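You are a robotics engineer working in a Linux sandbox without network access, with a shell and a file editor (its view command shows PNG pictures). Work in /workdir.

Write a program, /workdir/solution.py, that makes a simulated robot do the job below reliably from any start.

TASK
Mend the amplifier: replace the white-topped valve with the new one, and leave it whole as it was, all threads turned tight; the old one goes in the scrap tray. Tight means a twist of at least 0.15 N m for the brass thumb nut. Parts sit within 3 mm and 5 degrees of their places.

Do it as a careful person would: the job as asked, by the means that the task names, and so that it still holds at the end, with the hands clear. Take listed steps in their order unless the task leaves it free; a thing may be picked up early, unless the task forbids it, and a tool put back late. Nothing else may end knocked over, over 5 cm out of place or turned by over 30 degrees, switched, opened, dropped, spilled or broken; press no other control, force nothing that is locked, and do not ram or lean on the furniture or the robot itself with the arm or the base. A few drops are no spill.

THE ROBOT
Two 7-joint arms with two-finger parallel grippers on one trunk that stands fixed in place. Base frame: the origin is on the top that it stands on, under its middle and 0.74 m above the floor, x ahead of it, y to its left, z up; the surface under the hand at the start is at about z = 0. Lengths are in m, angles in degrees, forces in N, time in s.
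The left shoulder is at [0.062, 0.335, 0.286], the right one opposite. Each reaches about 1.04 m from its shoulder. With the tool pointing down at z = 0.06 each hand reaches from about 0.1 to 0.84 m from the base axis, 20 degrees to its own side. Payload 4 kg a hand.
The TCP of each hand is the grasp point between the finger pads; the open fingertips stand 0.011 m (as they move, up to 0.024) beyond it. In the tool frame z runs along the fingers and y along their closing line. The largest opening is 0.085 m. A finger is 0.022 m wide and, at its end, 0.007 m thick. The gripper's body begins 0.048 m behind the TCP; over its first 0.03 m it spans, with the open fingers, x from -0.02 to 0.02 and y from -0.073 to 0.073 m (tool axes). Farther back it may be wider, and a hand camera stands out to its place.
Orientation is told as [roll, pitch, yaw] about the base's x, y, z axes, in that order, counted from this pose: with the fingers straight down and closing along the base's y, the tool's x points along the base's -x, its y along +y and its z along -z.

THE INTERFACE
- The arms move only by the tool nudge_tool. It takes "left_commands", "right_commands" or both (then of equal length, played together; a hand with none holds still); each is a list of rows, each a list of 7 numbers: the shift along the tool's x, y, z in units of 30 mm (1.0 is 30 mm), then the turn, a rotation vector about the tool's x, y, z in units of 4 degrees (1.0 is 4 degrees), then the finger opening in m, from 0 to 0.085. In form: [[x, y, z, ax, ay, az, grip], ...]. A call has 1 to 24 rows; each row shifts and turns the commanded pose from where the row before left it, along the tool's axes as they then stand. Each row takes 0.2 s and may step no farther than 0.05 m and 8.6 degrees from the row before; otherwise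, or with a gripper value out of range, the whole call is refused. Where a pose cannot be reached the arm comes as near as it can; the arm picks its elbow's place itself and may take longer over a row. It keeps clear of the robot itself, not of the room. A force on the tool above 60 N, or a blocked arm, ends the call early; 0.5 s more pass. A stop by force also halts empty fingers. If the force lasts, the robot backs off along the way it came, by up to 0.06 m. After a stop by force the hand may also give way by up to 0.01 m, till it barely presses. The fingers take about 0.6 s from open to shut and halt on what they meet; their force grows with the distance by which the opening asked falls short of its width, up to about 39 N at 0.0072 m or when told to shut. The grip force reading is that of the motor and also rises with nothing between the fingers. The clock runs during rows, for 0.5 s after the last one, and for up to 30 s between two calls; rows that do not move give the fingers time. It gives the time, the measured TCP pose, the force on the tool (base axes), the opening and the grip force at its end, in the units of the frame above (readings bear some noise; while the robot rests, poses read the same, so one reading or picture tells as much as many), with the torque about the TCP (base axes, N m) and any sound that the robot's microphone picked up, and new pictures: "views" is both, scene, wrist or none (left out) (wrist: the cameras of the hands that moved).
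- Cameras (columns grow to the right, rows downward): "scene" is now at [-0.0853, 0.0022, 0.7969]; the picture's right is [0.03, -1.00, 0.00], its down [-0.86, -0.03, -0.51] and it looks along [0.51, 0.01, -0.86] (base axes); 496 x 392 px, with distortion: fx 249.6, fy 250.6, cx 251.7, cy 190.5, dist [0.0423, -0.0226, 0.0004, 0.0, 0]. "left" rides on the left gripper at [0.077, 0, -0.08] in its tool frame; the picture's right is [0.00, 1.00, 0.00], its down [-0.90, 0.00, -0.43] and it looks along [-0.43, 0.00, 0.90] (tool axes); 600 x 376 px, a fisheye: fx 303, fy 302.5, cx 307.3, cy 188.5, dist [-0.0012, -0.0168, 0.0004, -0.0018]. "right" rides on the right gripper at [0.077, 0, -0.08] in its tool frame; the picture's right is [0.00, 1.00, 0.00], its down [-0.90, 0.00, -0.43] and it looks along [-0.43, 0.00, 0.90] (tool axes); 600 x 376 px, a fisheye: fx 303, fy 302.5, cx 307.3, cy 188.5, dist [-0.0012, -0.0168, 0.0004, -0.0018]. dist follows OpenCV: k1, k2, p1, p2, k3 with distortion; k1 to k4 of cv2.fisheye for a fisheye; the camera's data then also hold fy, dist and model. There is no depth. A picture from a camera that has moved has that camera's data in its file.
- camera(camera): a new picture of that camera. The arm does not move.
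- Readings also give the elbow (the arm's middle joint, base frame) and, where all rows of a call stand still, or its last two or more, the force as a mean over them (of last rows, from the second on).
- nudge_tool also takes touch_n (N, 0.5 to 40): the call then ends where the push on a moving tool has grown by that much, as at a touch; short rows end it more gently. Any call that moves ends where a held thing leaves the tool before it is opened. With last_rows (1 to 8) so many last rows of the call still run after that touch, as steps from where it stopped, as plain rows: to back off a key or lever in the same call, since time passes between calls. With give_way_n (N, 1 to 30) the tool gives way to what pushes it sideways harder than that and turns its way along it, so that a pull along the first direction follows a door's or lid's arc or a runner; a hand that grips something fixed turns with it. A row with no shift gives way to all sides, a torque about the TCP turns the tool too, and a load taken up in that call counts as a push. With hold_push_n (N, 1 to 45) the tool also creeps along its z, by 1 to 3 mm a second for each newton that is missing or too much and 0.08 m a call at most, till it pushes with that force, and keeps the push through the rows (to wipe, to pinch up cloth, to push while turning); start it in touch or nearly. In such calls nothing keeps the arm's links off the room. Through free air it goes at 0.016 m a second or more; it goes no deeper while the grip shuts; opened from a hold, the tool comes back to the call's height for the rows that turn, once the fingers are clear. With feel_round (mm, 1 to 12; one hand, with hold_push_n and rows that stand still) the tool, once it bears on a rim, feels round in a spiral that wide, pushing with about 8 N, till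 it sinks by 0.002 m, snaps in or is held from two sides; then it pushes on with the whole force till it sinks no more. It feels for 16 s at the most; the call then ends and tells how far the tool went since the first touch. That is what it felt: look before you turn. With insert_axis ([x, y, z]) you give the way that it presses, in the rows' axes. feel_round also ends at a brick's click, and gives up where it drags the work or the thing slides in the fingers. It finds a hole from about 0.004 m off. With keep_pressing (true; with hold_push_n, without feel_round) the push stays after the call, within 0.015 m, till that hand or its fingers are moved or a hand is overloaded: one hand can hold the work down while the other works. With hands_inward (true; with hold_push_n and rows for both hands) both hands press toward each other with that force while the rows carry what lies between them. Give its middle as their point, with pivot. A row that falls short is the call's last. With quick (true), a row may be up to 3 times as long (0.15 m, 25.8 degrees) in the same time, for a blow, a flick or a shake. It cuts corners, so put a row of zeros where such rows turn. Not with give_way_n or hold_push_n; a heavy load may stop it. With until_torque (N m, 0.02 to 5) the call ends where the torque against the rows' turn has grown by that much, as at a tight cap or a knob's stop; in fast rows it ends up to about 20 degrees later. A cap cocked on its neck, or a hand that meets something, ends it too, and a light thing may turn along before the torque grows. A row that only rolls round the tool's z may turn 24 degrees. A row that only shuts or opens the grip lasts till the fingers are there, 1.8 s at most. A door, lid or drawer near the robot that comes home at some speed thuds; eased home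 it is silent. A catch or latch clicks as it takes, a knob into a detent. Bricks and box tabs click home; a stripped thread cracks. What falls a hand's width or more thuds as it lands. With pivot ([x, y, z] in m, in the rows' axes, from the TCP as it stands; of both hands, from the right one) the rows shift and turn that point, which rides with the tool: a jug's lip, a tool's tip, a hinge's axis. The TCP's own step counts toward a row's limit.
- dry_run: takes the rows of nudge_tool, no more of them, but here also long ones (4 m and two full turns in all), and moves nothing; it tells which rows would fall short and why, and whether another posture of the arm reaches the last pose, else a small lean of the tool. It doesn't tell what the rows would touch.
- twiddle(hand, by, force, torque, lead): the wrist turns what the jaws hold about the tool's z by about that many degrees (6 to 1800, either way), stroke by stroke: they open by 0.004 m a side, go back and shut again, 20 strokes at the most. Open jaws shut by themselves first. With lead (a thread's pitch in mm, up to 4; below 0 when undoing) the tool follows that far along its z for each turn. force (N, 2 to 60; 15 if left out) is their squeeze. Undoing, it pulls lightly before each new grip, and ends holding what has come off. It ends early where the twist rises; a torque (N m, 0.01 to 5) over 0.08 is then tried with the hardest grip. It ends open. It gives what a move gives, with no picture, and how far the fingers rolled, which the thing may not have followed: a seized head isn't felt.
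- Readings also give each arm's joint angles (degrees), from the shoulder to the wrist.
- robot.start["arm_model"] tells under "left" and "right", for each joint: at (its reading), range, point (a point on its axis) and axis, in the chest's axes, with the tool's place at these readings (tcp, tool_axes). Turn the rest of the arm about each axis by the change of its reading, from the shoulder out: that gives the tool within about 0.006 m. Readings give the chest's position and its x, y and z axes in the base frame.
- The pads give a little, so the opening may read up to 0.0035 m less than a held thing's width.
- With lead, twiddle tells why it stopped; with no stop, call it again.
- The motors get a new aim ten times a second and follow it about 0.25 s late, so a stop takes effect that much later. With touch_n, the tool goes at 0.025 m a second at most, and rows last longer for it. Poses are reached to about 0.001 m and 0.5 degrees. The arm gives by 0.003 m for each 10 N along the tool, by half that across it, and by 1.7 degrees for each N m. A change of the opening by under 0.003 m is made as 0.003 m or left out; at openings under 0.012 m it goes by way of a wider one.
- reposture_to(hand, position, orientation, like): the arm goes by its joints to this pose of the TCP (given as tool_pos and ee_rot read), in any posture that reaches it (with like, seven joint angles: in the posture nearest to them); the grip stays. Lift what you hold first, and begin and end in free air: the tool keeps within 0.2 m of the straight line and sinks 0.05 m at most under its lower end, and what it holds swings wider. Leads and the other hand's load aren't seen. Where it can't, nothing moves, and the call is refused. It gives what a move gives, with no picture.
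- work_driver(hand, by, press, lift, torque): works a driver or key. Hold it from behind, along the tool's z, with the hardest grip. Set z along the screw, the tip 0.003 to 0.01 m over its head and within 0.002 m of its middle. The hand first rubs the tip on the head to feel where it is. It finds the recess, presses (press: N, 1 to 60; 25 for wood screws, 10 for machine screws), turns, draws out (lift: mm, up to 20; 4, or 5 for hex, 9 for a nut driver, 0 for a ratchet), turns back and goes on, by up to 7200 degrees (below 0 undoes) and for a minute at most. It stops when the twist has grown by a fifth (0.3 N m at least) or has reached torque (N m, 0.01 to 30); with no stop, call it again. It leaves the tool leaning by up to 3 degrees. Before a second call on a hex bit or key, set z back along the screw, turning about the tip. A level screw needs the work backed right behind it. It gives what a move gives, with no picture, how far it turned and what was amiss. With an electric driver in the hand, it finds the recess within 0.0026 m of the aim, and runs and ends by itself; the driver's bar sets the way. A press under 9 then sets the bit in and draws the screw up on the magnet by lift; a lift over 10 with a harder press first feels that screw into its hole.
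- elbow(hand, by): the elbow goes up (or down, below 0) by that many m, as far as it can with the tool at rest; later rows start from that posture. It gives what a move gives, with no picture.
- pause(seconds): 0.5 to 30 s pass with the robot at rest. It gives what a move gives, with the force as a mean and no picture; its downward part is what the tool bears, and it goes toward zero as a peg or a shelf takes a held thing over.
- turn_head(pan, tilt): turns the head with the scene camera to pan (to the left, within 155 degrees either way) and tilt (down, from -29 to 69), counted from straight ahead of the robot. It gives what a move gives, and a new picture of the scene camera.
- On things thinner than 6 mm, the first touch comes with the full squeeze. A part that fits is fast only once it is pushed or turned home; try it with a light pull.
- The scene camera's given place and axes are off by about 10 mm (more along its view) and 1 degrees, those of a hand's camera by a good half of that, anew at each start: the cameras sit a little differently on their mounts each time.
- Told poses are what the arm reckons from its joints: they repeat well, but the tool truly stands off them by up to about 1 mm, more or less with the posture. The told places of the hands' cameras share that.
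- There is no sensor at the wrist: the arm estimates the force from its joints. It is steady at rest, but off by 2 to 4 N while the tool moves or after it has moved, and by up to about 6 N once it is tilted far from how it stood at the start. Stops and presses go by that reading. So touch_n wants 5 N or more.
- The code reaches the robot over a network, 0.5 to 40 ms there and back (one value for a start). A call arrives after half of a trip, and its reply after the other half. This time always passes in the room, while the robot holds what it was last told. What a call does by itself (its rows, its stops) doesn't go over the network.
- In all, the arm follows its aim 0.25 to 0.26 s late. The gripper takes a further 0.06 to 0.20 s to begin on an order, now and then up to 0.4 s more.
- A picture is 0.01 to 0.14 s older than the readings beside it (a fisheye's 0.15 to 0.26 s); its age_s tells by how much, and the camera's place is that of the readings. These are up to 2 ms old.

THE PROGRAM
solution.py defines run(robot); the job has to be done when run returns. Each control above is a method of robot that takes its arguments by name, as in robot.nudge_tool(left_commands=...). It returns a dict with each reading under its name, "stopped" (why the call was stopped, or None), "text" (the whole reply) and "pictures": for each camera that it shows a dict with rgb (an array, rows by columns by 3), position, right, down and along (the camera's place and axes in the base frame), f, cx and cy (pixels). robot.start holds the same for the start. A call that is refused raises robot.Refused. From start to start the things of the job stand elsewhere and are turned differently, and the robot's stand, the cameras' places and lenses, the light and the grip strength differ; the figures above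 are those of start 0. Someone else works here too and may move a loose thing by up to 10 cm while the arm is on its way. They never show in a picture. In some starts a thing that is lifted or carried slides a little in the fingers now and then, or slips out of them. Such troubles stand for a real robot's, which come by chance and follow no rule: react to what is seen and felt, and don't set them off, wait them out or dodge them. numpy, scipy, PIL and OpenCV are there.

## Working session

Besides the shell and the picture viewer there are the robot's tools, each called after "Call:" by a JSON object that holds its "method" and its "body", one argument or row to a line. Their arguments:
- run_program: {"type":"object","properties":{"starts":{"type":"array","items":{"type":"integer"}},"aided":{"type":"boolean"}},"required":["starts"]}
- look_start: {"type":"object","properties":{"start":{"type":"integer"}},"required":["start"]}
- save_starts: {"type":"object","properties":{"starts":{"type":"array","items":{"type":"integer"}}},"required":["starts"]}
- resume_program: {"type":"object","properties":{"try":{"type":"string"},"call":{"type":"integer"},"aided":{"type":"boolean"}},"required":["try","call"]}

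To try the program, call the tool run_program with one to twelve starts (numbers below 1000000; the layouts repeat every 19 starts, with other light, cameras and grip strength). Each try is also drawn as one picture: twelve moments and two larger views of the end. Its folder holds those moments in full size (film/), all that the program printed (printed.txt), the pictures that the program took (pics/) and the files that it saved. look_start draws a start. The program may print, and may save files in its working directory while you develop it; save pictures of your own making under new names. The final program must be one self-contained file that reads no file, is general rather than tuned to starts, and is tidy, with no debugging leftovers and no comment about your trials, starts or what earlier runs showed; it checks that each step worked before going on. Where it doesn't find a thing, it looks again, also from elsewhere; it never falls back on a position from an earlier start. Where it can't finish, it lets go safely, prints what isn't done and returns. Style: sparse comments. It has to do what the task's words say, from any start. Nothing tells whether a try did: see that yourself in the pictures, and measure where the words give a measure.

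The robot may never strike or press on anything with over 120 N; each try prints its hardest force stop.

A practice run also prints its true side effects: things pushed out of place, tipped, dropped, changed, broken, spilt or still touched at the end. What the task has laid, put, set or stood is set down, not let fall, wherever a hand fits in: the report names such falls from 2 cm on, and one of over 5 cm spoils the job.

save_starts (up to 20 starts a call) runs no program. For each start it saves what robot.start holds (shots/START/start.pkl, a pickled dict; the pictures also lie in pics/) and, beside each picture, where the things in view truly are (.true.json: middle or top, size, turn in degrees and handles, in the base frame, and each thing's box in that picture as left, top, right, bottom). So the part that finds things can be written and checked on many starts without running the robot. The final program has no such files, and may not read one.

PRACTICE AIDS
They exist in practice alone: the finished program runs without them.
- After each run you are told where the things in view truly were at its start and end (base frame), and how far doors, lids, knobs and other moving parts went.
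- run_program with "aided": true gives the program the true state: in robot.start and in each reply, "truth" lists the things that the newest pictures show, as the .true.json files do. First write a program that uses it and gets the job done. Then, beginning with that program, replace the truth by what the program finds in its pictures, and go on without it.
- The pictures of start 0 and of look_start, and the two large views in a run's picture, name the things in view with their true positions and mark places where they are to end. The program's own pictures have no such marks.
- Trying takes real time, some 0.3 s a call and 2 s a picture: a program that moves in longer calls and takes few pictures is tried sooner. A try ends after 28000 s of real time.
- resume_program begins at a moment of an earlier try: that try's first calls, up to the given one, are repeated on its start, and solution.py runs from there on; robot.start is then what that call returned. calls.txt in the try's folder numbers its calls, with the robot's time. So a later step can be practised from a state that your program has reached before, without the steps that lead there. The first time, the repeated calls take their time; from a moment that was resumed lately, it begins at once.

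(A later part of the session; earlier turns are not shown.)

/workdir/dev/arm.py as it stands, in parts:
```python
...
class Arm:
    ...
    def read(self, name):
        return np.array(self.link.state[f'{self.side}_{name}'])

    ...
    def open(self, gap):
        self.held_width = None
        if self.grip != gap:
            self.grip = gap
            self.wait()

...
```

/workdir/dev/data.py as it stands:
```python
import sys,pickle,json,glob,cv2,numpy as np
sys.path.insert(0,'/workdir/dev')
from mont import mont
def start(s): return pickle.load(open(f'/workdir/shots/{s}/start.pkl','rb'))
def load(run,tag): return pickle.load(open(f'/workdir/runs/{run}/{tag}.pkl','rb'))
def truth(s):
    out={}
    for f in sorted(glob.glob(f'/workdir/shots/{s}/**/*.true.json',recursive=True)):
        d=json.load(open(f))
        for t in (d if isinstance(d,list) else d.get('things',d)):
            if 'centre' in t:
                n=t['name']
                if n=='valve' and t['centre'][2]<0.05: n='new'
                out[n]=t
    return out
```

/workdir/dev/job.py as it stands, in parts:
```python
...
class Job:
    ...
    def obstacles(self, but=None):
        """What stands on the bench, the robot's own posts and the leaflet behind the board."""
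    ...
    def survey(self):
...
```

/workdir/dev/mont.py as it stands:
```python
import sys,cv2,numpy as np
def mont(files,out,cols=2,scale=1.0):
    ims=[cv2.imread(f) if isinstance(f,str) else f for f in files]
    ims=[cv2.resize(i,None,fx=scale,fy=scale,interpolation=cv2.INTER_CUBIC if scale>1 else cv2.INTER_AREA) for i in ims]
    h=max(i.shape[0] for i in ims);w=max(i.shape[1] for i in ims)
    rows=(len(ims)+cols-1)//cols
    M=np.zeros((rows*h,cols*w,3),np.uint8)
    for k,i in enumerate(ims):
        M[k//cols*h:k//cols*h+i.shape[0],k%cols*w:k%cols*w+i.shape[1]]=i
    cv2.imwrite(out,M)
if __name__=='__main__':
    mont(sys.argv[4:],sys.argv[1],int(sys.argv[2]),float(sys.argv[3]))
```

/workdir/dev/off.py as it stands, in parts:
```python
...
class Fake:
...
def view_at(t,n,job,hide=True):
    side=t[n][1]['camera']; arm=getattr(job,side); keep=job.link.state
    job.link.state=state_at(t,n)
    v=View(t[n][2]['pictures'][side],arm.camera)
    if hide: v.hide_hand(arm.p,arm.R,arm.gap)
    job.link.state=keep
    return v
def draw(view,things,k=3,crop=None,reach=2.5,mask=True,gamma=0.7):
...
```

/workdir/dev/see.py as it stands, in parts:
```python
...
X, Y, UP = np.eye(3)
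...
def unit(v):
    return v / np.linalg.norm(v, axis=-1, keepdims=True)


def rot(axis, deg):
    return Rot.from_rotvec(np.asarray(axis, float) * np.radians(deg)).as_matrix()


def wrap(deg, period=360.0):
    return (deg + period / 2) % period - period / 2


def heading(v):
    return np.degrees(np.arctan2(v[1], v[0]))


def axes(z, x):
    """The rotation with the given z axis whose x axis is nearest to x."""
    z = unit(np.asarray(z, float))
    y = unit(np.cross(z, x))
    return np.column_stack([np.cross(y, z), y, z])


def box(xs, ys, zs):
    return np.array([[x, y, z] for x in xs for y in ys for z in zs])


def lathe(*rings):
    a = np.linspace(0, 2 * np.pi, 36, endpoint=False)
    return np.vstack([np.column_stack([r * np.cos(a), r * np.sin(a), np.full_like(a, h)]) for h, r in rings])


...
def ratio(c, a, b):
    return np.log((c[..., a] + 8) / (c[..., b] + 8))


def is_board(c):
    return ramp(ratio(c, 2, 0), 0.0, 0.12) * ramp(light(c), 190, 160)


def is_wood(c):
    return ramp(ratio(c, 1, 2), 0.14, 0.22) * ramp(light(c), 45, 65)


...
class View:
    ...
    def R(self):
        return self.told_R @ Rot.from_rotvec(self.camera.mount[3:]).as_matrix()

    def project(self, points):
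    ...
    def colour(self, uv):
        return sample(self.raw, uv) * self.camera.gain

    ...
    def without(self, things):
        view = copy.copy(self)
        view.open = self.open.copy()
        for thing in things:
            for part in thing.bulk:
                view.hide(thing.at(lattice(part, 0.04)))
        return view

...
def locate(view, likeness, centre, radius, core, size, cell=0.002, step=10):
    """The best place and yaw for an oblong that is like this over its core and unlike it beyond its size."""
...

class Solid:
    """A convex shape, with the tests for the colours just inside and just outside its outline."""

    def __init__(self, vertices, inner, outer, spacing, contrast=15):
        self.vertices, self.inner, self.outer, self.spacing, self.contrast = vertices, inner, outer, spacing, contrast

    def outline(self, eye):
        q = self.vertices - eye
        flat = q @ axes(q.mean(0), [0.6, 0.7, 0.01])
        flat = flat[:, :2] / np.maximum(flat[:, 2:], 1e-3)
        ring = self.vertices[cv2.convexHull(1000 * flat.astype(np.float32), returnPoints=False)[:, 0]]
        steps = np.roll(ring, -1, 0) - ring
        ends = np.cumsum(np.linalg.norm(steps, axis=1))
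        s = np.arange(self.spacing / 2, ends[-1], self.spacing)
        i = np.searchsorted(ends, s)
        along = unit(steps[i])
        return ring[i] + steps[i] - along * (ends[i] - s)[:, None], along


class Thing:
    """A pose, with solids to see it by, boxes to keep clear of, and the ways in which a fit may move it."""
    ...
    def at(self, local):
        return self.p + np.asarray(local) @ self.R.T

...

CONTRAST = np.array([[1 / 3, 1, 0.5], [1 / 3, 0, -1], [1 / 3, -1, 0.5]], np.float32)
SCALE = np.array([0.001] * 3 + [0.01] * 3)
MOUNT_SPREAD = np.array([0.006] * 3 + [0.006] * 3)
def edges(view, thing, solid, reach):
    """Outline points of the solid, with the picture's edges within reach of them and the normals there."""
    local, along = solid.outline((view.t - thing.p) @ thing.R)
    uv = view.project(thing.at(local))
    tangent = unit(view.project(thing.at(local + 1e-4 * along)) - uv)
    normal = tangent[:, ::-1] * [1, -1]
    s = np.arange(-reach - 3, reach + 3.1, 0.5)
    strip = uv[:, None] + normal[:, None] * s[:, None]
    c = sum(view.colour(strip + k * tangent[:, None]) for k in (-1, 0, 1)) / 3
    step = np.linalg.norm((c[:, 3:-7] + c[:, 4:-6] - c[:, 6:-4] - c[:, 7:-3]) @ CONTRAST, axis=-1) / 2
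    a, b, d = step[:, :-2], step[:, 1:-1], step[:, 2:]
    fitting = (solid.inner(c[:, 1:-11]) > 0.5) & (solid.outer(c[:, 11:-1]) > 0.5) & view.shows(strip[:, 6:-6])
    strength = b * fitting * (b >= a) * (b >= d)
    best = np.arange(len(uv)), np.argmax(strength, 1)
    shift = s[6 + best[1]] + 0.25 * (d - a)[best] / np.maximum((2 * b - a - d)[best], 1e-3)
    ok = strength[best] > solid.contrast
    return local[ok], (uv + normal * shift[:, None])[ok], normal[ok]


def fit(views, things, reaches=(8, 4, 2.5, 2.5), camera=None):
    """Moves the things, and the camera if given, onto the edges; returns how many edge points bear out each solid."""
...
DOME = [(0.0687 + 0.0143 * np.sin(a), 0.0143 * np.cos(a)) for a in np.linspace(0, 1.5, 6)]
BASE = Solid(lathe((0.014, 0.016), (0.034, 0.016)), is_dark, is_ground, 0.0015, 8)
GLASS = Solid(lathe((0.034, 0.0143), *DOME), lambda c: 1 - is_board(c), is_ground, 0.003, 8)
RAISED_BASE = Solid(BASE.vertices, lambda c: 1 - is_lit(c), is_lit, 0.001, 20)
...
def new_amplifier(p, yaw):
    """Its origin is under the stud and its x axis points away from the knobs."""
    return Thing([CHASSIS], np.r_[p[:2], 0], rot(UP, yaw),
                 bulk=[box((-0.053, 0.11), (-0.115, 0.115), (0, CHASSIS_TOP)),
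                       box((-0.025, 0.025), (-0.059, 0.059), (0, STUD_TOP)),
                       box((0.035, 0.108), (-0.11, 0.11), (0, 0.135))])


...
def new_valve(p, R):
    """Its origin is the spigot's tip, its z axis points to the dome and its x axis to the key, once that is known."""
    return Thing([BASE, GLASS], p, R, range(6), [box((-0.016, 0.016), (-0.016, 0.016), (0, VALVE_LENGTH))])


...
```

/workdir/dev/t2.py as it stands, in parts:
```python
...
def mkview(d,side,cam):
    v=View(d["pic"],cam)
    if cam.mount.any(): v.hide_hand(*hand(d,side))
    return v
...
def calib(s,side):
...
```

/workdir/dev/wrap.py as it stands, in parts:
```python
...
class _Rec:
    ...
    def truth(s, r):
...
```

View /workdir/v/a.png

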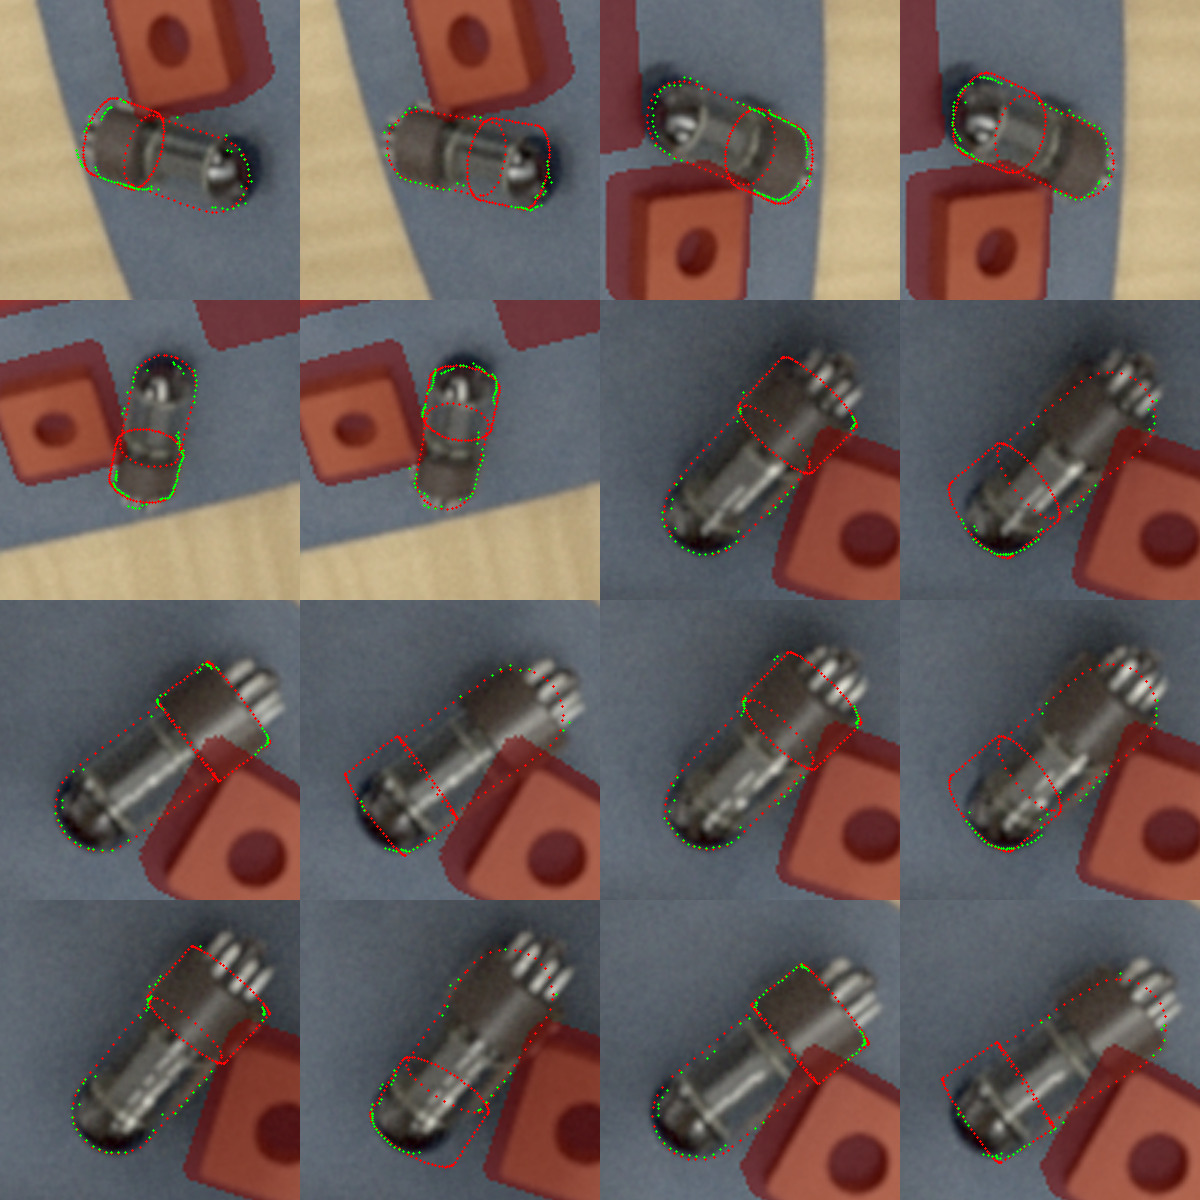

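```bash
cd /workdir; cat > /tmp/a.py <<'E'
exec(open('/workdir/dev/off.py').read())
f=Fake('016_start0'); j=Job(f); j.survey()
print(j.left.camera.gain,j.left.camera.mount)
ims=[]
for n in (25,29,31,37):
    v=view_at(f.t,n,j)
    x,y=v.project(np.array([0.323,-0.225,0.025])).astype(int)
    c=(v.raw*v.camera.gain)[y-50:y+50,x-50:x+50]
    g=lambda m: cv2.cvtColor(np.clip(m*255,0,255).astype(np.uint8),cv2.COLOR_GRAY2BGR)
    ims+=[np.clip(c*2,0,255).astype(np.uint8)[...,::-1],g(is_board(c)),g(is_wood(c)),g(0.5+2*ratio(c,0,1)),g(0.5+1.2*ratio(c,0,2))]
    if n==29: print(c[30,40:70].round().astype(int).tolist())
mont(ims,'/workdir/v/a.png',5,2.5)
E
python /tmp/a.py
```

```text
[1.1241 1.1126 1.0297] [ 0.0002  0.0007 -0.0067 -0.0049 -0.0011  0.0223]
[[34, 36, 39], [26, 30, 35], [27, 31, 36], [33, 36, 38], [34, 36, 37], [36, 36, 35], [35, 33, 31], [35, 31, 28], [30, 28, 23], [29, 24, 21], [28, 23, 20], [25, 21, 18], [25, 19, 15], [25, 20, 16], [27, 21, 18], [27, 23, 18], [28, 24, 19], [28, 24, 20], [28, 24, 19], [30, 23, 21], [34, 27, 23], [36, 30, 24], [31, 26, 21], [31, 26, 22], [31, 26, 21], [27, 21, 19], [30, 26, 23], [28, 26, 21], [28, 24, 22], [22, 21, 16]]
```

View /workdir/v/a.png

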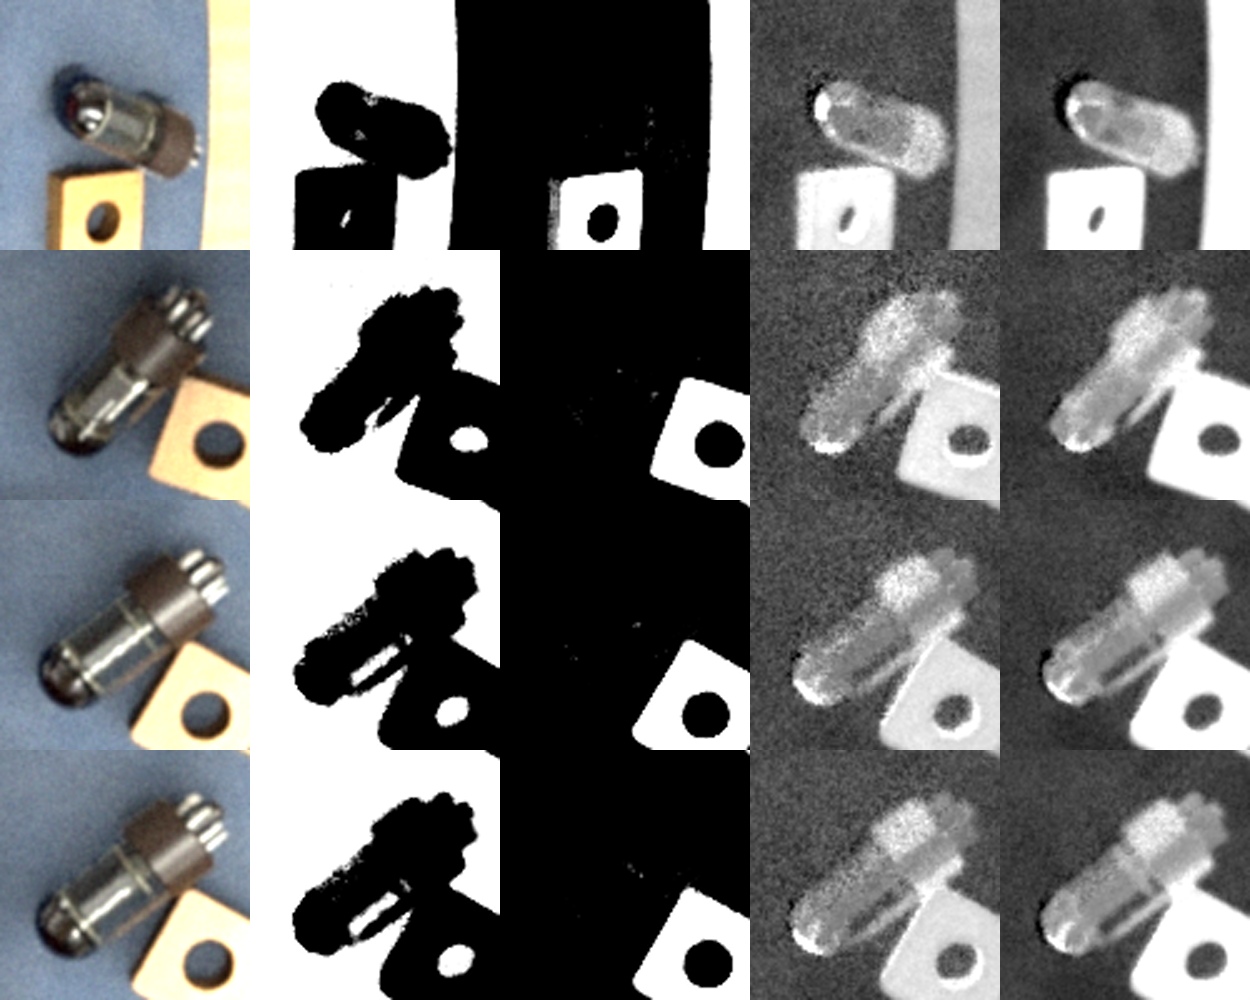

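```bash
cd /workdir; cat dev/t4.py; cat dev/t2.py | head -60
```

```text
from t2 import *
ims=[]
for s in (1,3,4,8,9,13):
    cam,vs,board,amp,nut,sup,S=calib(s,'left')
    c=np.array(truth(s)['new']['centre'])
    V=[mkview(load(f'012_start{s}',f'v{i}'),'left',cam) for i in range(4)]
    for v in V: v.hide(amp.at(lattice(box((-0.053,0.109),(-0.115,0.115),(0.009,0.065)),0.03)))
    res=[locate(v,is_dark,c*[1,1,0]+[0.02,0.02,0.021],0.12,(0.064,0.016),(0.095,0.04)) for v in V]
    print(s,c,truth(s)['new']['tilt'],[(round(float(a),2),((p-c)*1000).round().tolist(),int(y)) for a,p,y in res])
    sc,p,yaw=res[0]
    out=[]
    for sg in (0,180):
        a=rot(UP,yaw+sg)@X
        t=Thing([VALVE_BASE,VALVE_GLASS],p-0.047*a,axes(a,UP),range(6))
        sup=fit(V,[t],(12,8,5,3,2.5))
        col=np.vstack([v.colour(v.project(t.at([[0,0,h] for h in np.linspace(0.018,0.03,8)])+0.016*unit(v.t-t.p))) for v in V])
        print('    ',sg,list(sup.values()),(t.at([0,0,0.0415])-c)*1000,round(heading(t.R[:,2]),1),round(np.degrees(np.arccos(t.R[2,2])),1),np.median(ratio(col,0,1)).round(2))
        out.append((sup[VALVE_BASE],t))
    t=max(out,key=lambda x:x[0])[1]
    ims+=[draw(v,[t],crop=(c,160)) for v in V]
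mont(ims,'/workdir/v/b.png',6,1)
from data import *
from see import *
import time
np.set_printoptions(precision=2,suppress=True,linewidth=160)
R0=np.diag([-1.,1,-1])
def hand(d,side): return np.array(d[side+'_tool_pos']),Rot.from_euler('xyz',d[side+'_ee_rot'],degrees=True).as_matrix()@R0,d[side+'_finger_gap']
def mkview(d,side,cam):
    v=View(d["pic"],cam)
    if cam.mount.any(): v.hide_hand(*hand(d,side))
    return v
def draw(v,things,k=2,reach=2.5,crop=None,mask=True):
    rgb=np.clip(v.raw*v.camera.gain,0,255)
    if mask: rgb=rgb*(v.open[:,:,None]>0)+(v.open[:,:,None]==0)*(rgb*0.7+[0,50,50])
    im=cv2.resize(rgb[:,:,::-1].astype(np.uint8),None,fx=k,fy=k,interpolation=cv2.INTER_CUBIC)
    P=lambda uv:(int((uv[0]+0.5)*k),int((uv[1]+0.5)*k))
    for t in things:
        for s in t.solids:
            loc,_=s.outline((v.t-t.p)@t.R)
            for uv in v.project(t.at(loc)): cv2.circle(im,P(uv),1,(255,0,255),-1)
            for uv in edges(v,t,s,reach)[1]: cv2.circle(im,P(uv),1,(0,255,0),-1)
    if crop: im=cv2.getRectSubPix(im,(int(crop[1]*k),int(crop[1]*k)),tuple(float(x) for x in P(v.project(crop[0]))))
    return im
def calib(s,side):
    S=np.array(truth(s)['brass thumb nut']['centre'])*[1,1,0]
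    cam=Camera()
    vs=[mkview(load(f'012_start{s}',f'{side}{i}'),side,cam) for i in range(4)]
    board=Thing([BOARD],S+[0.027,0.003,0],rot(UP,1)); amp=Thing([CHASSIS],S+[0.003,-0.002,0],rot(UP,-1)); nut=Thing([NUT],S+[0.002,0,CAGE_TOP],np.eye(3),(0,1))
    fit(vs,[board,amp],(20,10,5),cam)
    balance(cam,vs,board)
    sup=fit(vs,[board,amp,nut],(8,4,2.5,2.5),cam)
    return cam,vs,board,amp,nut,sup,S
if __name__=='__main__':
  ims=[]
  for s in (1,3,4,8,9,13):
    for side in ('left','right'):
        t=time.time()
        cam,vs,board,amp,nut,sup,S=calib(s,side); m=cam.mount
        print(s,side,'mount',m[:3]*1000,np.degrees(m[3:]),cam.gain,'board',(board.p-S)[:2]*1000,round(board.yaw,2),'amp',(amp.p-S)[:2]*1000,round(amp.yaw,2),'nut',(nut.p-S)[:2]*1000,[int(x) for x in sup.values()],round(time.time()-t,2))
        if s==8 and side=='right': ims+=[draw(v,[board,amp,nut]) for v in vs]
  mont(ims,'/workdir/v/a.png',2,0.6)
```

```bash
cd /workdir; python - <<'E'
s=open('dev/see.py').read()
s=s.replace('''class Solid:
    """A convex shape, with the tests for the colours just inside and just outside its outline."""

    def __init__(self, vertices, inner, outer, spacing, contrast=15):
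        self.vertices, self.inner, self.outer, self.spacing, self.contrast = vertices, inner, outer, spacing, contrast
''','''def plain_tone(c):
    return c @ np.array([[1 / 3, 1, 0.5], [1 / 3, 0, -1], [1 / 3, -1, 0.5]], np.float32)


def shadeless_tone(c):
    return np.log(c + 8) @ np.array([[8, 100], [8, 0], [8, -100]], np.float32)


class Solid:
    """A convex shape, with the tests for the colours just inside and just outside its outline."""

    def __init__(self, vertices, inner, outer, spacing, contrast=15, tone=plain_tone):
        self.vertices, self.spacing = vertices, spacing
        self.inner, self.outer, self.contrast, self.tone = inner, outer, contrast, tone
''')
s=s.replace("CONTRAST = np.array([[1 / 3, 1, 0.5], [1 / 3, 0, -1], [1 / 3, -1, 0.5]], np.float32)\n","")
s=s.replace("    step = np.linalg.norm((c[:, 3:-7] + c[:, 4:-6] - c[:, 6:-4] - c[:, 7:-3]) @ CONTRAST, axis=-1) / 2\n","    tone = solid.tone(c)\n    step = np.linalg.norm(tone[:, 3:-7] + tone[:, 4:-6] - tone[:, 6:-4] - tone[:, 7:-3], axis=-1) / 2\n")
s=s.replace("is_dark, is_ground, 0.0015, 8)\nGLASS","is_dark, is_ground, 0.0015, 7, shadeless_tone)\nPINS = Solid(lathe((0.003, 0.0098), (0.014, 0.0098)), is_foreign, is_ground, 0.002, 7, shadeless_tone)\nGLASS")
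s=s.replace("lambda c: 1 - is_board(c), is_ground, 0.003, 8)","is_foreign, is_ground, 0.002, 7, shadeless_tone)")
s=s.replace("Thing([BASE, GLASS], p","Thing([PINS, BASE, GLASS], p")
open('dev/see.py','w').write(s)
E
cat > dev/t6.py <<'E'
from t2 import *
import off
sets=[]
for s in (1,3,4,8,9,13):
    cam,vs,board,amp,nut,sup,S=calib(s,'left')
    V=[mkview(load(f'012_start{s}',f'v{i}'),'left',cam) for i in range(4)]
    a=new_amplifier(amp.p,amp.yaw)
    blk=Thing([],board.at([-0.064,-0.2,0]),board.R,bulk=[box((-0.022,0.022),(-0.022,0.022),(0,0.025))])
    sets.append((s,[v.without([a,blk]) for v in V+vs]))
f=off.Fake('016_start0'); j=off.Job(f); j.survey()
sets.append((0,[off.view_at(f.t,n,j).without(j.obstacles('new valve')) for n in (29,31,33,35,21,23,25,27)]))
ims=[]
for s,V in sets:
    c=np.array(truth(s)['new']['centre'])
    ref=None
    for k,v in enumerate(V):
        score,p,yaw=locate(v,is_dark,c*[1,1,0]+[0.02,0.02,0.021],0.22,(0.064,0.016),(0.095,0.04))
        if score<0.6: print(s,k,'none',score); continue
        row=[]
        for axis in (rot(UP,yaw)@X,rot(UP,yaw)@-X):
            valve=new_valve(p-0.044*axis,axes(axis,UP)); valve.free=[0,1,5]
            sup=fit([v],[valve],(8,5,3,2.5))
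            toward=unit(v.t-valve.at([0,0,0.04]))
            def col(h0,h1):
                pts=valve.at(lathe(*[(h,0.015) for h in np.linspace(h0,h1,6)]))
                nn=pts-valve.p; nn-=np.outer(nn@valve.R[:,2],valve.R[:,2])
                return v.colour(v.project(pts[unit(nn)@toward>0.4]))
            brown=np.median(ratio(col(0.016,0.032),0,1))-np.median(ratio(col(0.04,0.07),0,1))
            row.append((list(sup.values()),round(float(brown),3),valve))
        if ref is None: ref=max(row,key=lambda r:r[1])[2].R[:,2]
        row.sort(key=lambda r:-r[2].R[:,2]@ref)
        print(s,k,round(float(score),2),row[0][:2],row[1][:2],'dsup',sum(row[0][0])-sum(row[1][0]),'dbr',round(row[0][1]-row[1][1],3),((row[0][2].at([0,0,0.0415])-c)*1000).round(1),round(heading(row[0][2].R[:,2])))
        if k in (0,1,5): ims.append(off.draw(v,[row[0][2]],2,(c,60)))
mont(ims,'/workdir/v/a.png',6,1)
E
cd dev; python t6.py
```

```text
1 0 0.97 ([13, 39, 27], 0.141) ([6, 9, 23], -0.086) dsup 41 dbr 0.227 [-0.6  0.7 -4. ] 50
1 1 0.93 ([8, 40, 19], 0.094) ([3, 15, 28], -0.068) dsup 21 dbr 0.162 [-1.8  0.4 -4. ] 50
1 2 0.94 ([15, 23, 20], 0.135) ([2, 13, 15], -0.036) dsup 28 dbr 0.171 [-0.1  2.4 -4. ] 52
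1 3 0.94 ([13, 23, 23], 0.122) ([3, 18, 15], -0.025) dsup 23 dbr 0.147 [ 2.9 -0.9 -4. ] 52
1 4 0.92 ([3, 52, 20], 0.108) ([3, 26, 38], -0.064) dsup 8 dbr 0.172 [ 0.8 -5.6 -4. ] 49
1 5 none 0.030635348
1 6 0.95 ([7, 57, 33], 0.121) ([5, 41, 31], -0.126) dsup 20 dbr 0.247 [-2.1 -4.5 -4. ] 50
1 7 0.94 ([6, 42, 12], 0.128) ([7, 23, 29], -0.098) dsup 1 dbr 0.226 [-1.7 -3.6 -4. ] 51
3 0 0.9 ([6, 21, 12], 0.089) ([0, 8, 26], -0.069) dsup 5 dbr 0.158 [-1.   1.6  2. ] 100
3 1 0.86 ([1, 9, 13], 0.067) ([10, 7, 4], -0.042) dsup 2 dbr 0.109 [ 0.3 -2.9  2. ] 102
3 2 0.94 ([6, 11, 14], 0.076) ([15, 5, 10], -0.052) dsup 1 dbr 0.128 [-0.3 -2.2  2. ] 95
3 3 0.93 ([5, 14, 19], 0.077) ([11, 6, 17], -0.058) dsup 4 dbr 0.135 [-0.9 -2.   2. ] 95
3 4 0.87 ([14, 25, 19], 0.078) ([7, 23, 21], -0.091) dsup 7 dbr 0.169 [-1.2  8.7  2. ] 94
3 5 none 0.052492257
3 6 0.91 ([6, 35, 14], 0.088) ([0, 12, 49], -0.067) dsup -6 dbr 0.155 [5.  7.7 2. ] 92
3 7 0.93 ([0, 13, 30], 0.025) ([26, 8, 16], -0.061) dsup -7 dbr 0.086 [  1.8 -15.3   2. ] 94
4 0 0.93 ([1, 24, 16], 0.057) ([9, 6, 10], -0.039) dsup 16 dbr 0.096 [ 2.5 -0.9  6. ] 118
4 1 0.96 ([1, 22, 15], 0.046) ([16, 3, 2], -0.048) dsup 17 dbr 0.094 [ 2.6 -0.6  6. ] 117
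4 2 0.91 ([9, 20, 6], 0.054) ([4, 8, 19], -0.056) dsup 4 dbr 0.11 [ 1.6 -2.   6. ] 114
4 3 0.94 ([3, 15, 12], 0.07) ([4, 3, 22], -0.071) dsup 1 dbr 0.141 [-1.8 -2.4  6. ] 118
4 4 none 0.579368
4 5 none 0.20999746
4 6 0.71 ([1, 42, 26], -0.0) ([8, 19, 30], 0.011) dsup 12 dbr -0.011 [-5.6 75.1  6. ] 179
4 7 0.76 ([7, 33, 20], 0.102) ([4, 15, 37], -0.024) dsup 4 dbr 0.126 [-2.   4.6  6. ] 121
8 0 0.96 ([3, 13, 12], 0.067) ([0, 15, 38], -0.032) dsup -25 dbr 0.099 [ 0.3 -1.3  0. ] -45
8 1 0.93 ([1, 25, 9], 0.022) ([0, 9, 19], -0.015) dsup 7 dbr 0.037 [ 0.1 -1.   0. ] -50
8 2 0.93 ([3, 14, 13], 0.04) ([2, 12, 21], -0.029) dsup -5 dbr 0.069 [ 0.5 -0.2  0. ] -38
8 3 0.93 ([11, 21, 25], 0.104) ([2, 21, 11], -0.038) dsup 23 dbr 0.142 [ 2.3 -0.8  0. ] -38
8 4 0.95 ([23, 22, 27], 0.063) ([19, 9, 31], -0.055) dsup 13 dbr 0.118 [ 0.7 -2.4  0. ] -50
8 5 none 0.21207099
8 6 0.79 ([11, 17, 16], 0.044) ([14, 4, 27], -0.047) dsup -1 dbr 0.091 [ 1.1 -1.6  0. ] -66
8 7 0.87 ([26, 11, 27], 0.052) ([4, 19, 32], -0.051) dsup 9 dbr 0.103 [-0.2 -4.1  0. ] -53
9 0 0.9 ([8, 30, 6], 0.066) ([3, 5, 19], -0.03) dsup 17 dbr 0.096 [0.6 3.  6. ] 77
9 1 0.96 ([4, 16, 7], 0.037) ([5, 3, 17], -0.031) dsup 2 dbr 0.068 [ 2.1 -0.8  6. ] 72
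9 2 0.85 ([11, 14, 9], 0.069) ([1, 17, 10], -0.037) dsup 6 dbr 0.106 [-2.2 -1.7  6. ] 78
9 3 0.89 ([15, 30, 4], 0.043) ([0, 12, 11], -0.012) dsup 26 dbr 0.055 [-1.2  3.2  6. ] 76
9 4 0.89 ([10, 48, 20], 0.081) ([9, 14, 42], -0.055) dsup 13 dbr 0.136 [-7.5  5.9  6. ] 82
9 5 none 0.26250485
9 6 0.91 ([12, 45, 25], 0.097) ([16, 3, 38], -0.086) dsup 25 dbr 0.183 [-4.9  7.3  6. ] 80
9 7 0.91 ([7, 41, 31], 0.089) ([26, 11, 27], -0.077) dsup 15 dbr 0.166 [-7.1  6.4  6. ] 80
13 0 0.96 ([21, 25, 36], 0.127) ([1, 26, 21], -0.028) dsup 34 dbr 0.155 [-1.9 -0.8 -4. ] -150
13 1 0.96 ([12, 44, 24], 0.085) ([13, 26, 19], -0.048) dsup 22 dbr 0.133 [-2.2 -0.3 -4. ] -151
13 2 0.97 ([16, 32, 30], 0.141) ([5, 6, 28], -0.046) dsup 39 dbr 0.187 [ 0.1  2.1 -4. ] -151
13 3 0.95 ([5, 34, 39], 0.118) ([5, 7, 27], -0.082) dsup 39 dbr 0.2 [ 4.9  0.2 -4. ] -152
13 4 0.8 ([16, 13, 19], 0.088) ([7, 24, 29], 0.013) dsup -12 dbr 0.075 [ 2.8 -3.6 -4. ] -152
13 5 0.61 ([0, 0, 0], -0.551) ([0, 0, 0], 0.046) dsup 0 dbr -0.597 [215.  118.5  -4. ] 180
13 6 0.9 ([23, 37, 25], 0.096) ([7, 26, 38], -0.059) dsup 14 dbr 0.155 [-1.  -6.6 -4. ] -149
13 7 0.94 ([26, 27, 32], 0.072) ([12, 23, 40], 0.014) dsup 10 dbr 0.058 [ 1.3 -5.4 -4. ] -151
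0 0 0.98 ([16, 17, 27], 0.128) ([1, 16, 28], -0.088) dsup 15 dbr 0.216 [-1.2  0.9 -4. ] 69
0 1 0.89 ([18, 25, 23], 0.147) ([0, 13, 14], -0.049) dsup 39 dbr 0.196 [-3.7  0.1 -4. ] 69
0 2 0.95 ([7, 28, 24], 0.125) ([1, 20, 21], -0.096) dsup 17 dbr 0.221 [ 0.3 -1.  -4. ] 70
0 3 0.94 ([15, 24, 32], 0.134) ([6, 10, 26], -0.077) dsup 29 dbr 0.211 [-1.3  0.5 -4. ] 70
0 4 0.97 ([4, 30, 29], 0.103) ([10, 13, 28], -0.135) dsup 12 dbr 0.238 [ -0.7 -10.7  -4. ] 67
0 5 none 0.009105102
0 6 0.96 ([9, 24, 34], 0.113) ([5, 24, 23], -0.111) dsup 15 dbr 0.224 [-2.2 -7.8 -4. ] 70
0 7 0.95 ([12, 23, 44], 0.114) ([15, 22, 29], -0.111) dsup 13 dbr 0.225 [-2.3 -8.9 -4. ] 68
```

View /workdir/v/a.png

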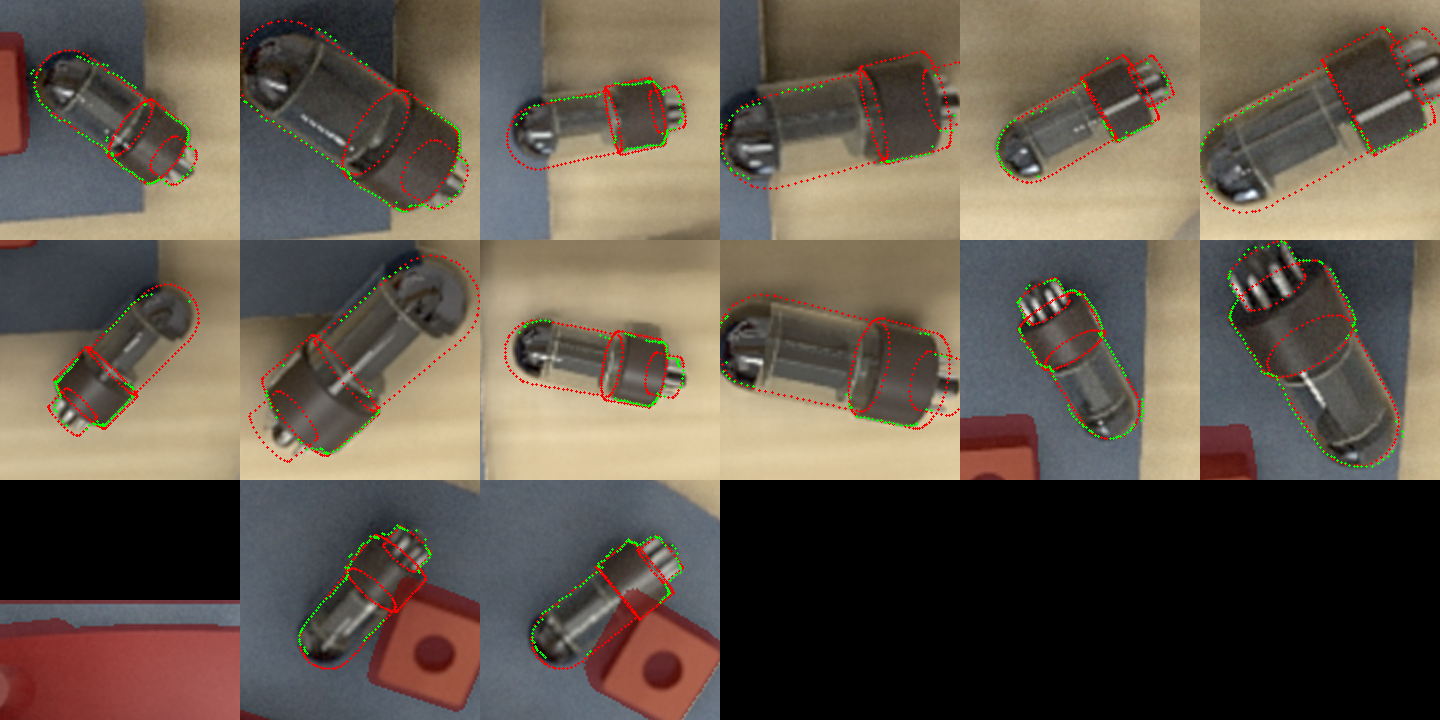

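```bash
cd /workdir/dev; cat > t7.py <<'E'
from t2 import *
import off,see
sets=[]
for s in (1,3,4,8,9,13):
    cam,vs,board,amp,nut,sup,S=calib(s,'left')
    V=[mkview(load(f'012_start{s}',f'v{i}'),'left',cam) for i in range(4)]
    a=new_amplifier(amp.p,amp.yaw)
    blk=Thing([],board.at([-0.064,-0.2,0]),board.R,bulk=[box((-0.022,0.022),(-0.022,0.022),(0,0.025))])
    sets.append((s,[v.without([a,blk]) for v in V]))
f=off.Fake('016_start0'); j=off.Job(f); j.survey()
sets.append((0,[off.view_at(f.t,n,j).without(j.obstacles('new valve')) for n in (29,31,25,27)]))
nb=lambda c:1-is_board(c)
for name,tone,inner,con,pins in (('plain',plain_tone,nb,8,0),('shadeless nb',shadeless_tone,nb,7,1),('shadeless nb 4',shadeless_tone,nb,4,1),('shadeless foreign',shadeless_tone,is_foreign,7,1),('shadeless nb nopins',shadeless_tone,nb,7,0)):
  print(name); BASE.tone=GLASS.tone=tone; GLASS.inner=inner; GLASS.contrast=con
  for s,V in sets:
    c=np.array(truth(s)['new']['centre']); out=[]
    score,p,yaw=locate(V[0],is_dark,c*[1,1,0]+[0.02,0.02,0.021],0.22,(0.064,0.016),(0.095,0.04))
    h={1:50,3:98,4:118,8:-45,9:77,13:-150,0:69}[s]
    axis=rot(UP,h+wrap(yaw-h,180))@X
    for idx in ((0,2),(0,2,1),(0,1,2,3)):
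        valve=new_valve(p-0.044*axis,axes(axis,UP))
        if not pins: valve.solids=[BASE,GLASS]
        sup=fit([V[i] for i in idx],[valve],(12,8,5,3,2.5))
        out.append(f"{((valve.at([0,0,0.0415])-c)*1000).round(1)} h{heading(valve.R[:,2]):.1f} t{np.degrees(np.arccos(valve.R[2,2])):.1f} {list(sup.values())}")
    print('  ',s,truth(s)['new']['tilt'],' | '.join(out))
E
python t7.py
```

```text
plain
   1 92 [1.1 1.4 1.6] h49.6 t84.3 [71, 42] | [-0.2  0.8 -1.8] h50.6 t93.5 [102, 76] | [ 0.4  0.7 -0.5] h50.3 t92.4 [131, 90]
   3 82 [-2.3 -0.9 -6.2] h93.9 t86.2 [88, 70] | [-1.4 -0.8 -2.4] h94.0 t85.2 [94, 94] | [-0.9 -0.4 -1.5] h92.5 t83.5 [124, 122]
   4 92 [ 0.5 -0.8 -0.3] h116.2 t90.6 [80, 76] | [ 0.4 -0.9  0.2] h116.2 t91.9 [110, 116] | [ 0.4 -0.8  0. ] h116.3 t91.9 [127, 157]
   8 78 [ 0.6  0.7 -0.6] h-38.8 t77.6 [84, 50] | [ 0.5  0.5 -0.1] h-38.7 t78.1 [111, 79] | [0.7 0.4 0.2] h-38.6 t77.7 [144, 106]
   9 94 [-1.5  0.2 -0.9] h75.5 t91.0 [85, 70] | [-1.5 -0.  -0.6] h75.4 t92.4 [127, 97] | [-1.1  0.1  0.2] h75.5 t93.2 [161, 132]
   13 92 [0.1 0.9 0.4] h-151.7 t90.2 [82, 79] | [0.2 0.8 1. ] h-151.6 t90.1 [120, 126] | [0.  0.7 0.6] h-151.7 t90.1 [163, 148]
   0 92 [-1.1 -4.5 -0.4] h67.7 t79.5 [47, 56] | [-0.8 -3.2  1.5] h67.5 t80.3 [48, 66] | [-0.9 -3.2  0.7] h67.6 t79.6 [94, 93]
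shadeless nb
   1 92 [-0.3  1.5 -3. ] h51.0 t89.4 [26, 59, 39] | [-0.3  1.  -2.2] h50.3 t90.7 [23, 90, 68] | [1.1 1.4 0.4] h49.6 t90.3 [37, 108, 82]
   3 82 [-3.6 -2.  -8.5] h91.4 t72.4 [26, 63, 46] | [-2.5 -0.8 -4.8] h93.5 t84.9 [23, 68, 33] | [-2.2 -0.1 -4.6] h93.3 t84.5 [41, 93, 50]
   4 92 [-0.  -0.9 -4.3] h118.3 t92.5 [20, 62, 41] | [-0.1 -1.3 -1.9] h117.5 t93.1 [16, 72, 52] | [ 0.3 -1.  -2.3] h117.3 t92.1 [36, 100, 73]
   8 78 [ 0.5  0.9 -3.4] h-38.8 t83.1 [6, 78, 31] | [ 0.7  0.5 -2.2] h-38.8 t83.2 [6, 97, 31] | [ 1.3 -0.2 -1.2] h-39.0 t80.9 [22, 96, 57]
   9 94 [-1.5  0.2 -2.5] h75.5 t91.3 [22, 79, 33] | [-1.6 -0.1 -1.3] h75.5 t92.3 [29, 119, 46] | [-0.6  0.2 -0.4] h75.3 t96.2 [27, 111, 54]
   13 92 [-0.   0.7 -0.3] h-150.7 t89.7 [25, 81, 67] | [-0.7  0.   0.6] h-151.0 t93.2 [40, 115, 99] | [-0.4  0.2  0.4] h-150.9 t91.3 [48, 146, 123]
   0 92 [-1.3 -3.6  0.3] h69.0 t78.9 [16, 56, 54] | [-0.9 -0.6 -2.7] h69.0 t101.3 [40, 70, 49] | [-1.3 -0.7  4.4] h68.3 t78.1 [37, 78, 92]
shadeless nb 4
   1 92 [-0.3  1.4 -3.1] h50.9 t89.4 [27, 62, 41] | [-0.3  1.  -2.2] h50.2 t90.7 [23, 91, 69] | [1.2 1.4 0.4] h49.8 t90.6 [35, 111, 82]
   3 82 [-3.2 -1.6 -7.8] h91.8 t74.6 [21, 67, 50] | [-2.2 -0.6 -4.3] h93.2 t84.3 [23, 65, 40] | [-2.3 -0.1 -5. ] h92.8 t82.8 [41, 87, 66]
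   4 92 [ 0.  -0.8 -4.9] h118.3 t92.6 [21, 57, 51] | [ 0.1 -1.2 -2.9] h117.4 t93.3 [19, 71, 81] | [ 0.4 -1.1 -2.8] h117.2 t92.9 [29, 99, 102]
   8 78 [ 0.5  1.  -3.5] h-38.8 t83.4 [4, 75, 39] | [ 0.6  0.5 -2.4] h-38.4 t83.2 [8, 85, 45] | [ 0.8  0.3 -1.5] h-39.1 t80.0 [19, 118, 76]
   9 94 [-1.7  0.3 -2.4] h76.0 t91.1 [22, 77, 57] | [-1.8 -0.1 -1.4] h75.9 t92.5 [29, 116, 85] | [-0.9  0.5  0. ] h76.4 t95.9 [33, 115, 96]
   13 92 [-0.   0.7 -0.4] h-150.7 t89.7 [25, 81, 67] | [-0.6  0.1  0.4] h-151.0 t92.7 [39, 113, 102] | [-0.4  0.2  0.4] h-150.8 t91.3 [48, 146, 125]
   0 92 [-1.3 -3.6  0.4] h69.0 t78.9 [15, 55, 54] | [-1.  -0.6 -2.6] h69.0 t101.2 [38, 71, 51] | [-1.1 -0.3  4.8] h68.4 t77.7 [39, 86, 98]
shadeless foreign
   1 92 [-0.3  1.2 -3.1] h50.5 t89.2 [28, 61, 43] | [-0.3  1.  -2.2] h50.2 t91.0 [21, 94, 67] | [ 0.6  1.3 -0.6] h49.9 t91.0 [33, 111, 78]
   3 82 [-3.4 -1.9 -8. ] h91.3 t72.2 [25, 62, 44] | [-2.2 -0.6 -4.4] h93.1 t84.3 [24, 66, 24] | [-2.3 -0.2 -4.9] h92.9 t83.1 [43, 87, 43]
   4 92 [-0.1 -0.9 -3.9] h118.4 t92.1 [21, 59, 33] | [-0.4 -1.2 -1.8] h117.8 t92.0 [24, 60, 47] | [-0.  -0.9 -1.7] h117.6 t91.6 [39, 100, 55]
   8 78 [ 0.4 -0.4  0.8] h-41.6 t72.9 [10, 75, 29] | [ 0.7  0.4 -2.4] h-38.9 t83.5 [8, 91, 28] | [ 1.3 -0.1 -1.2] h-39.0 t81.5 [20, 114, 48]
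   9 94 [-1.5  0.2 -2.5] h75.5 t91.2 [22, 80, 32] | [-1.5 -0.2 -1.6] h75.2 t92.8 [26, 120, 37] | [-0.4  0.2 -0.3] h75.0 t96.5 [31, 109, 44]
   13 92 [-0.2  0.8 -1.1] h-151.2 t92.0 [25, 78, 50] | [-0.7  0.   0.5] h-151.1 t93.4 [38, 115, 72] | [-0.5 -0.1  0.5] h-150.4 t91.8 [51, 136, 85]
   0 92 [-1.3 -3.6  0.3] h69.0 t78.9 [16, 56, 54] | [-0.9 -0.6 -2.7] h69.0 t101.3 [40, 70, 49] | [-1.3 -0.7  4.4] h68.3 t78.1 [37, 78, 92]
shadeless nb nopins
   1 92 [-0.3  1.2 -2.6] h51.4 t89.1 [58, 41] | [-0.3  1.  -2.1] h50.8 t92.0 [96, 70] | [ 0.5  1.1 -0.7] h50.1 t91.2 [103, 86]
   3 82 [-2.6 -0.2 -6. ] h93.6 t81.9 [64, 20] | [-2.9 -1.7 -5.5] h95.4 t87.6 [66, 46] | [-2.2 -0.5 -4.1] h93.1 t83.9 [92, 42]
   4 92 [ 0.2 -1.2 -3.8] h118.2 t93.1 [62, 38] | [ 0.2 -1.5 -2.6] h117.7 t94.2 [73, 58] | [ 0.5 -1.1 -2.8] h117.3 t92.8 [101, 78]
   8 78 [ 0.4  1.  -3.7] h-38.8 t82.7 [72, 33] | [ 0.7  0.5 -2.4] h-38.6 t83.3 [94, 36] | [ 0.8  0.4 -1.6] h-39.2 t80.9 [121, 55]
   9 94 [-1.6  0.1 -2.4] h75.6 t91.2 [79, 35] | [-1.5 -0.3 -1.6] h75.3 t93.5 [120, 43] | [-0.5 -0.  -0.2] h75.6 t96.3 [105, 51]
   13 92 [0.4 0.7 0.3] h-151.2 t90.2 [76, 71] | [0.2 0.4 1. ] h-151.4 t91.2 [104, 112] | [0.4 0.5 0.6] h-151.2 t89.4 [148, 130]
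   0 92 [-1.5 -4.9 -1.4] h69.1 t78.9 [56, 58] | [-1.6 -4.   0.2] h68.9 t79.4 [59, 72] | [-1.7 -4.2 -0.8] h68.7 t79.0 [89, 115]
```

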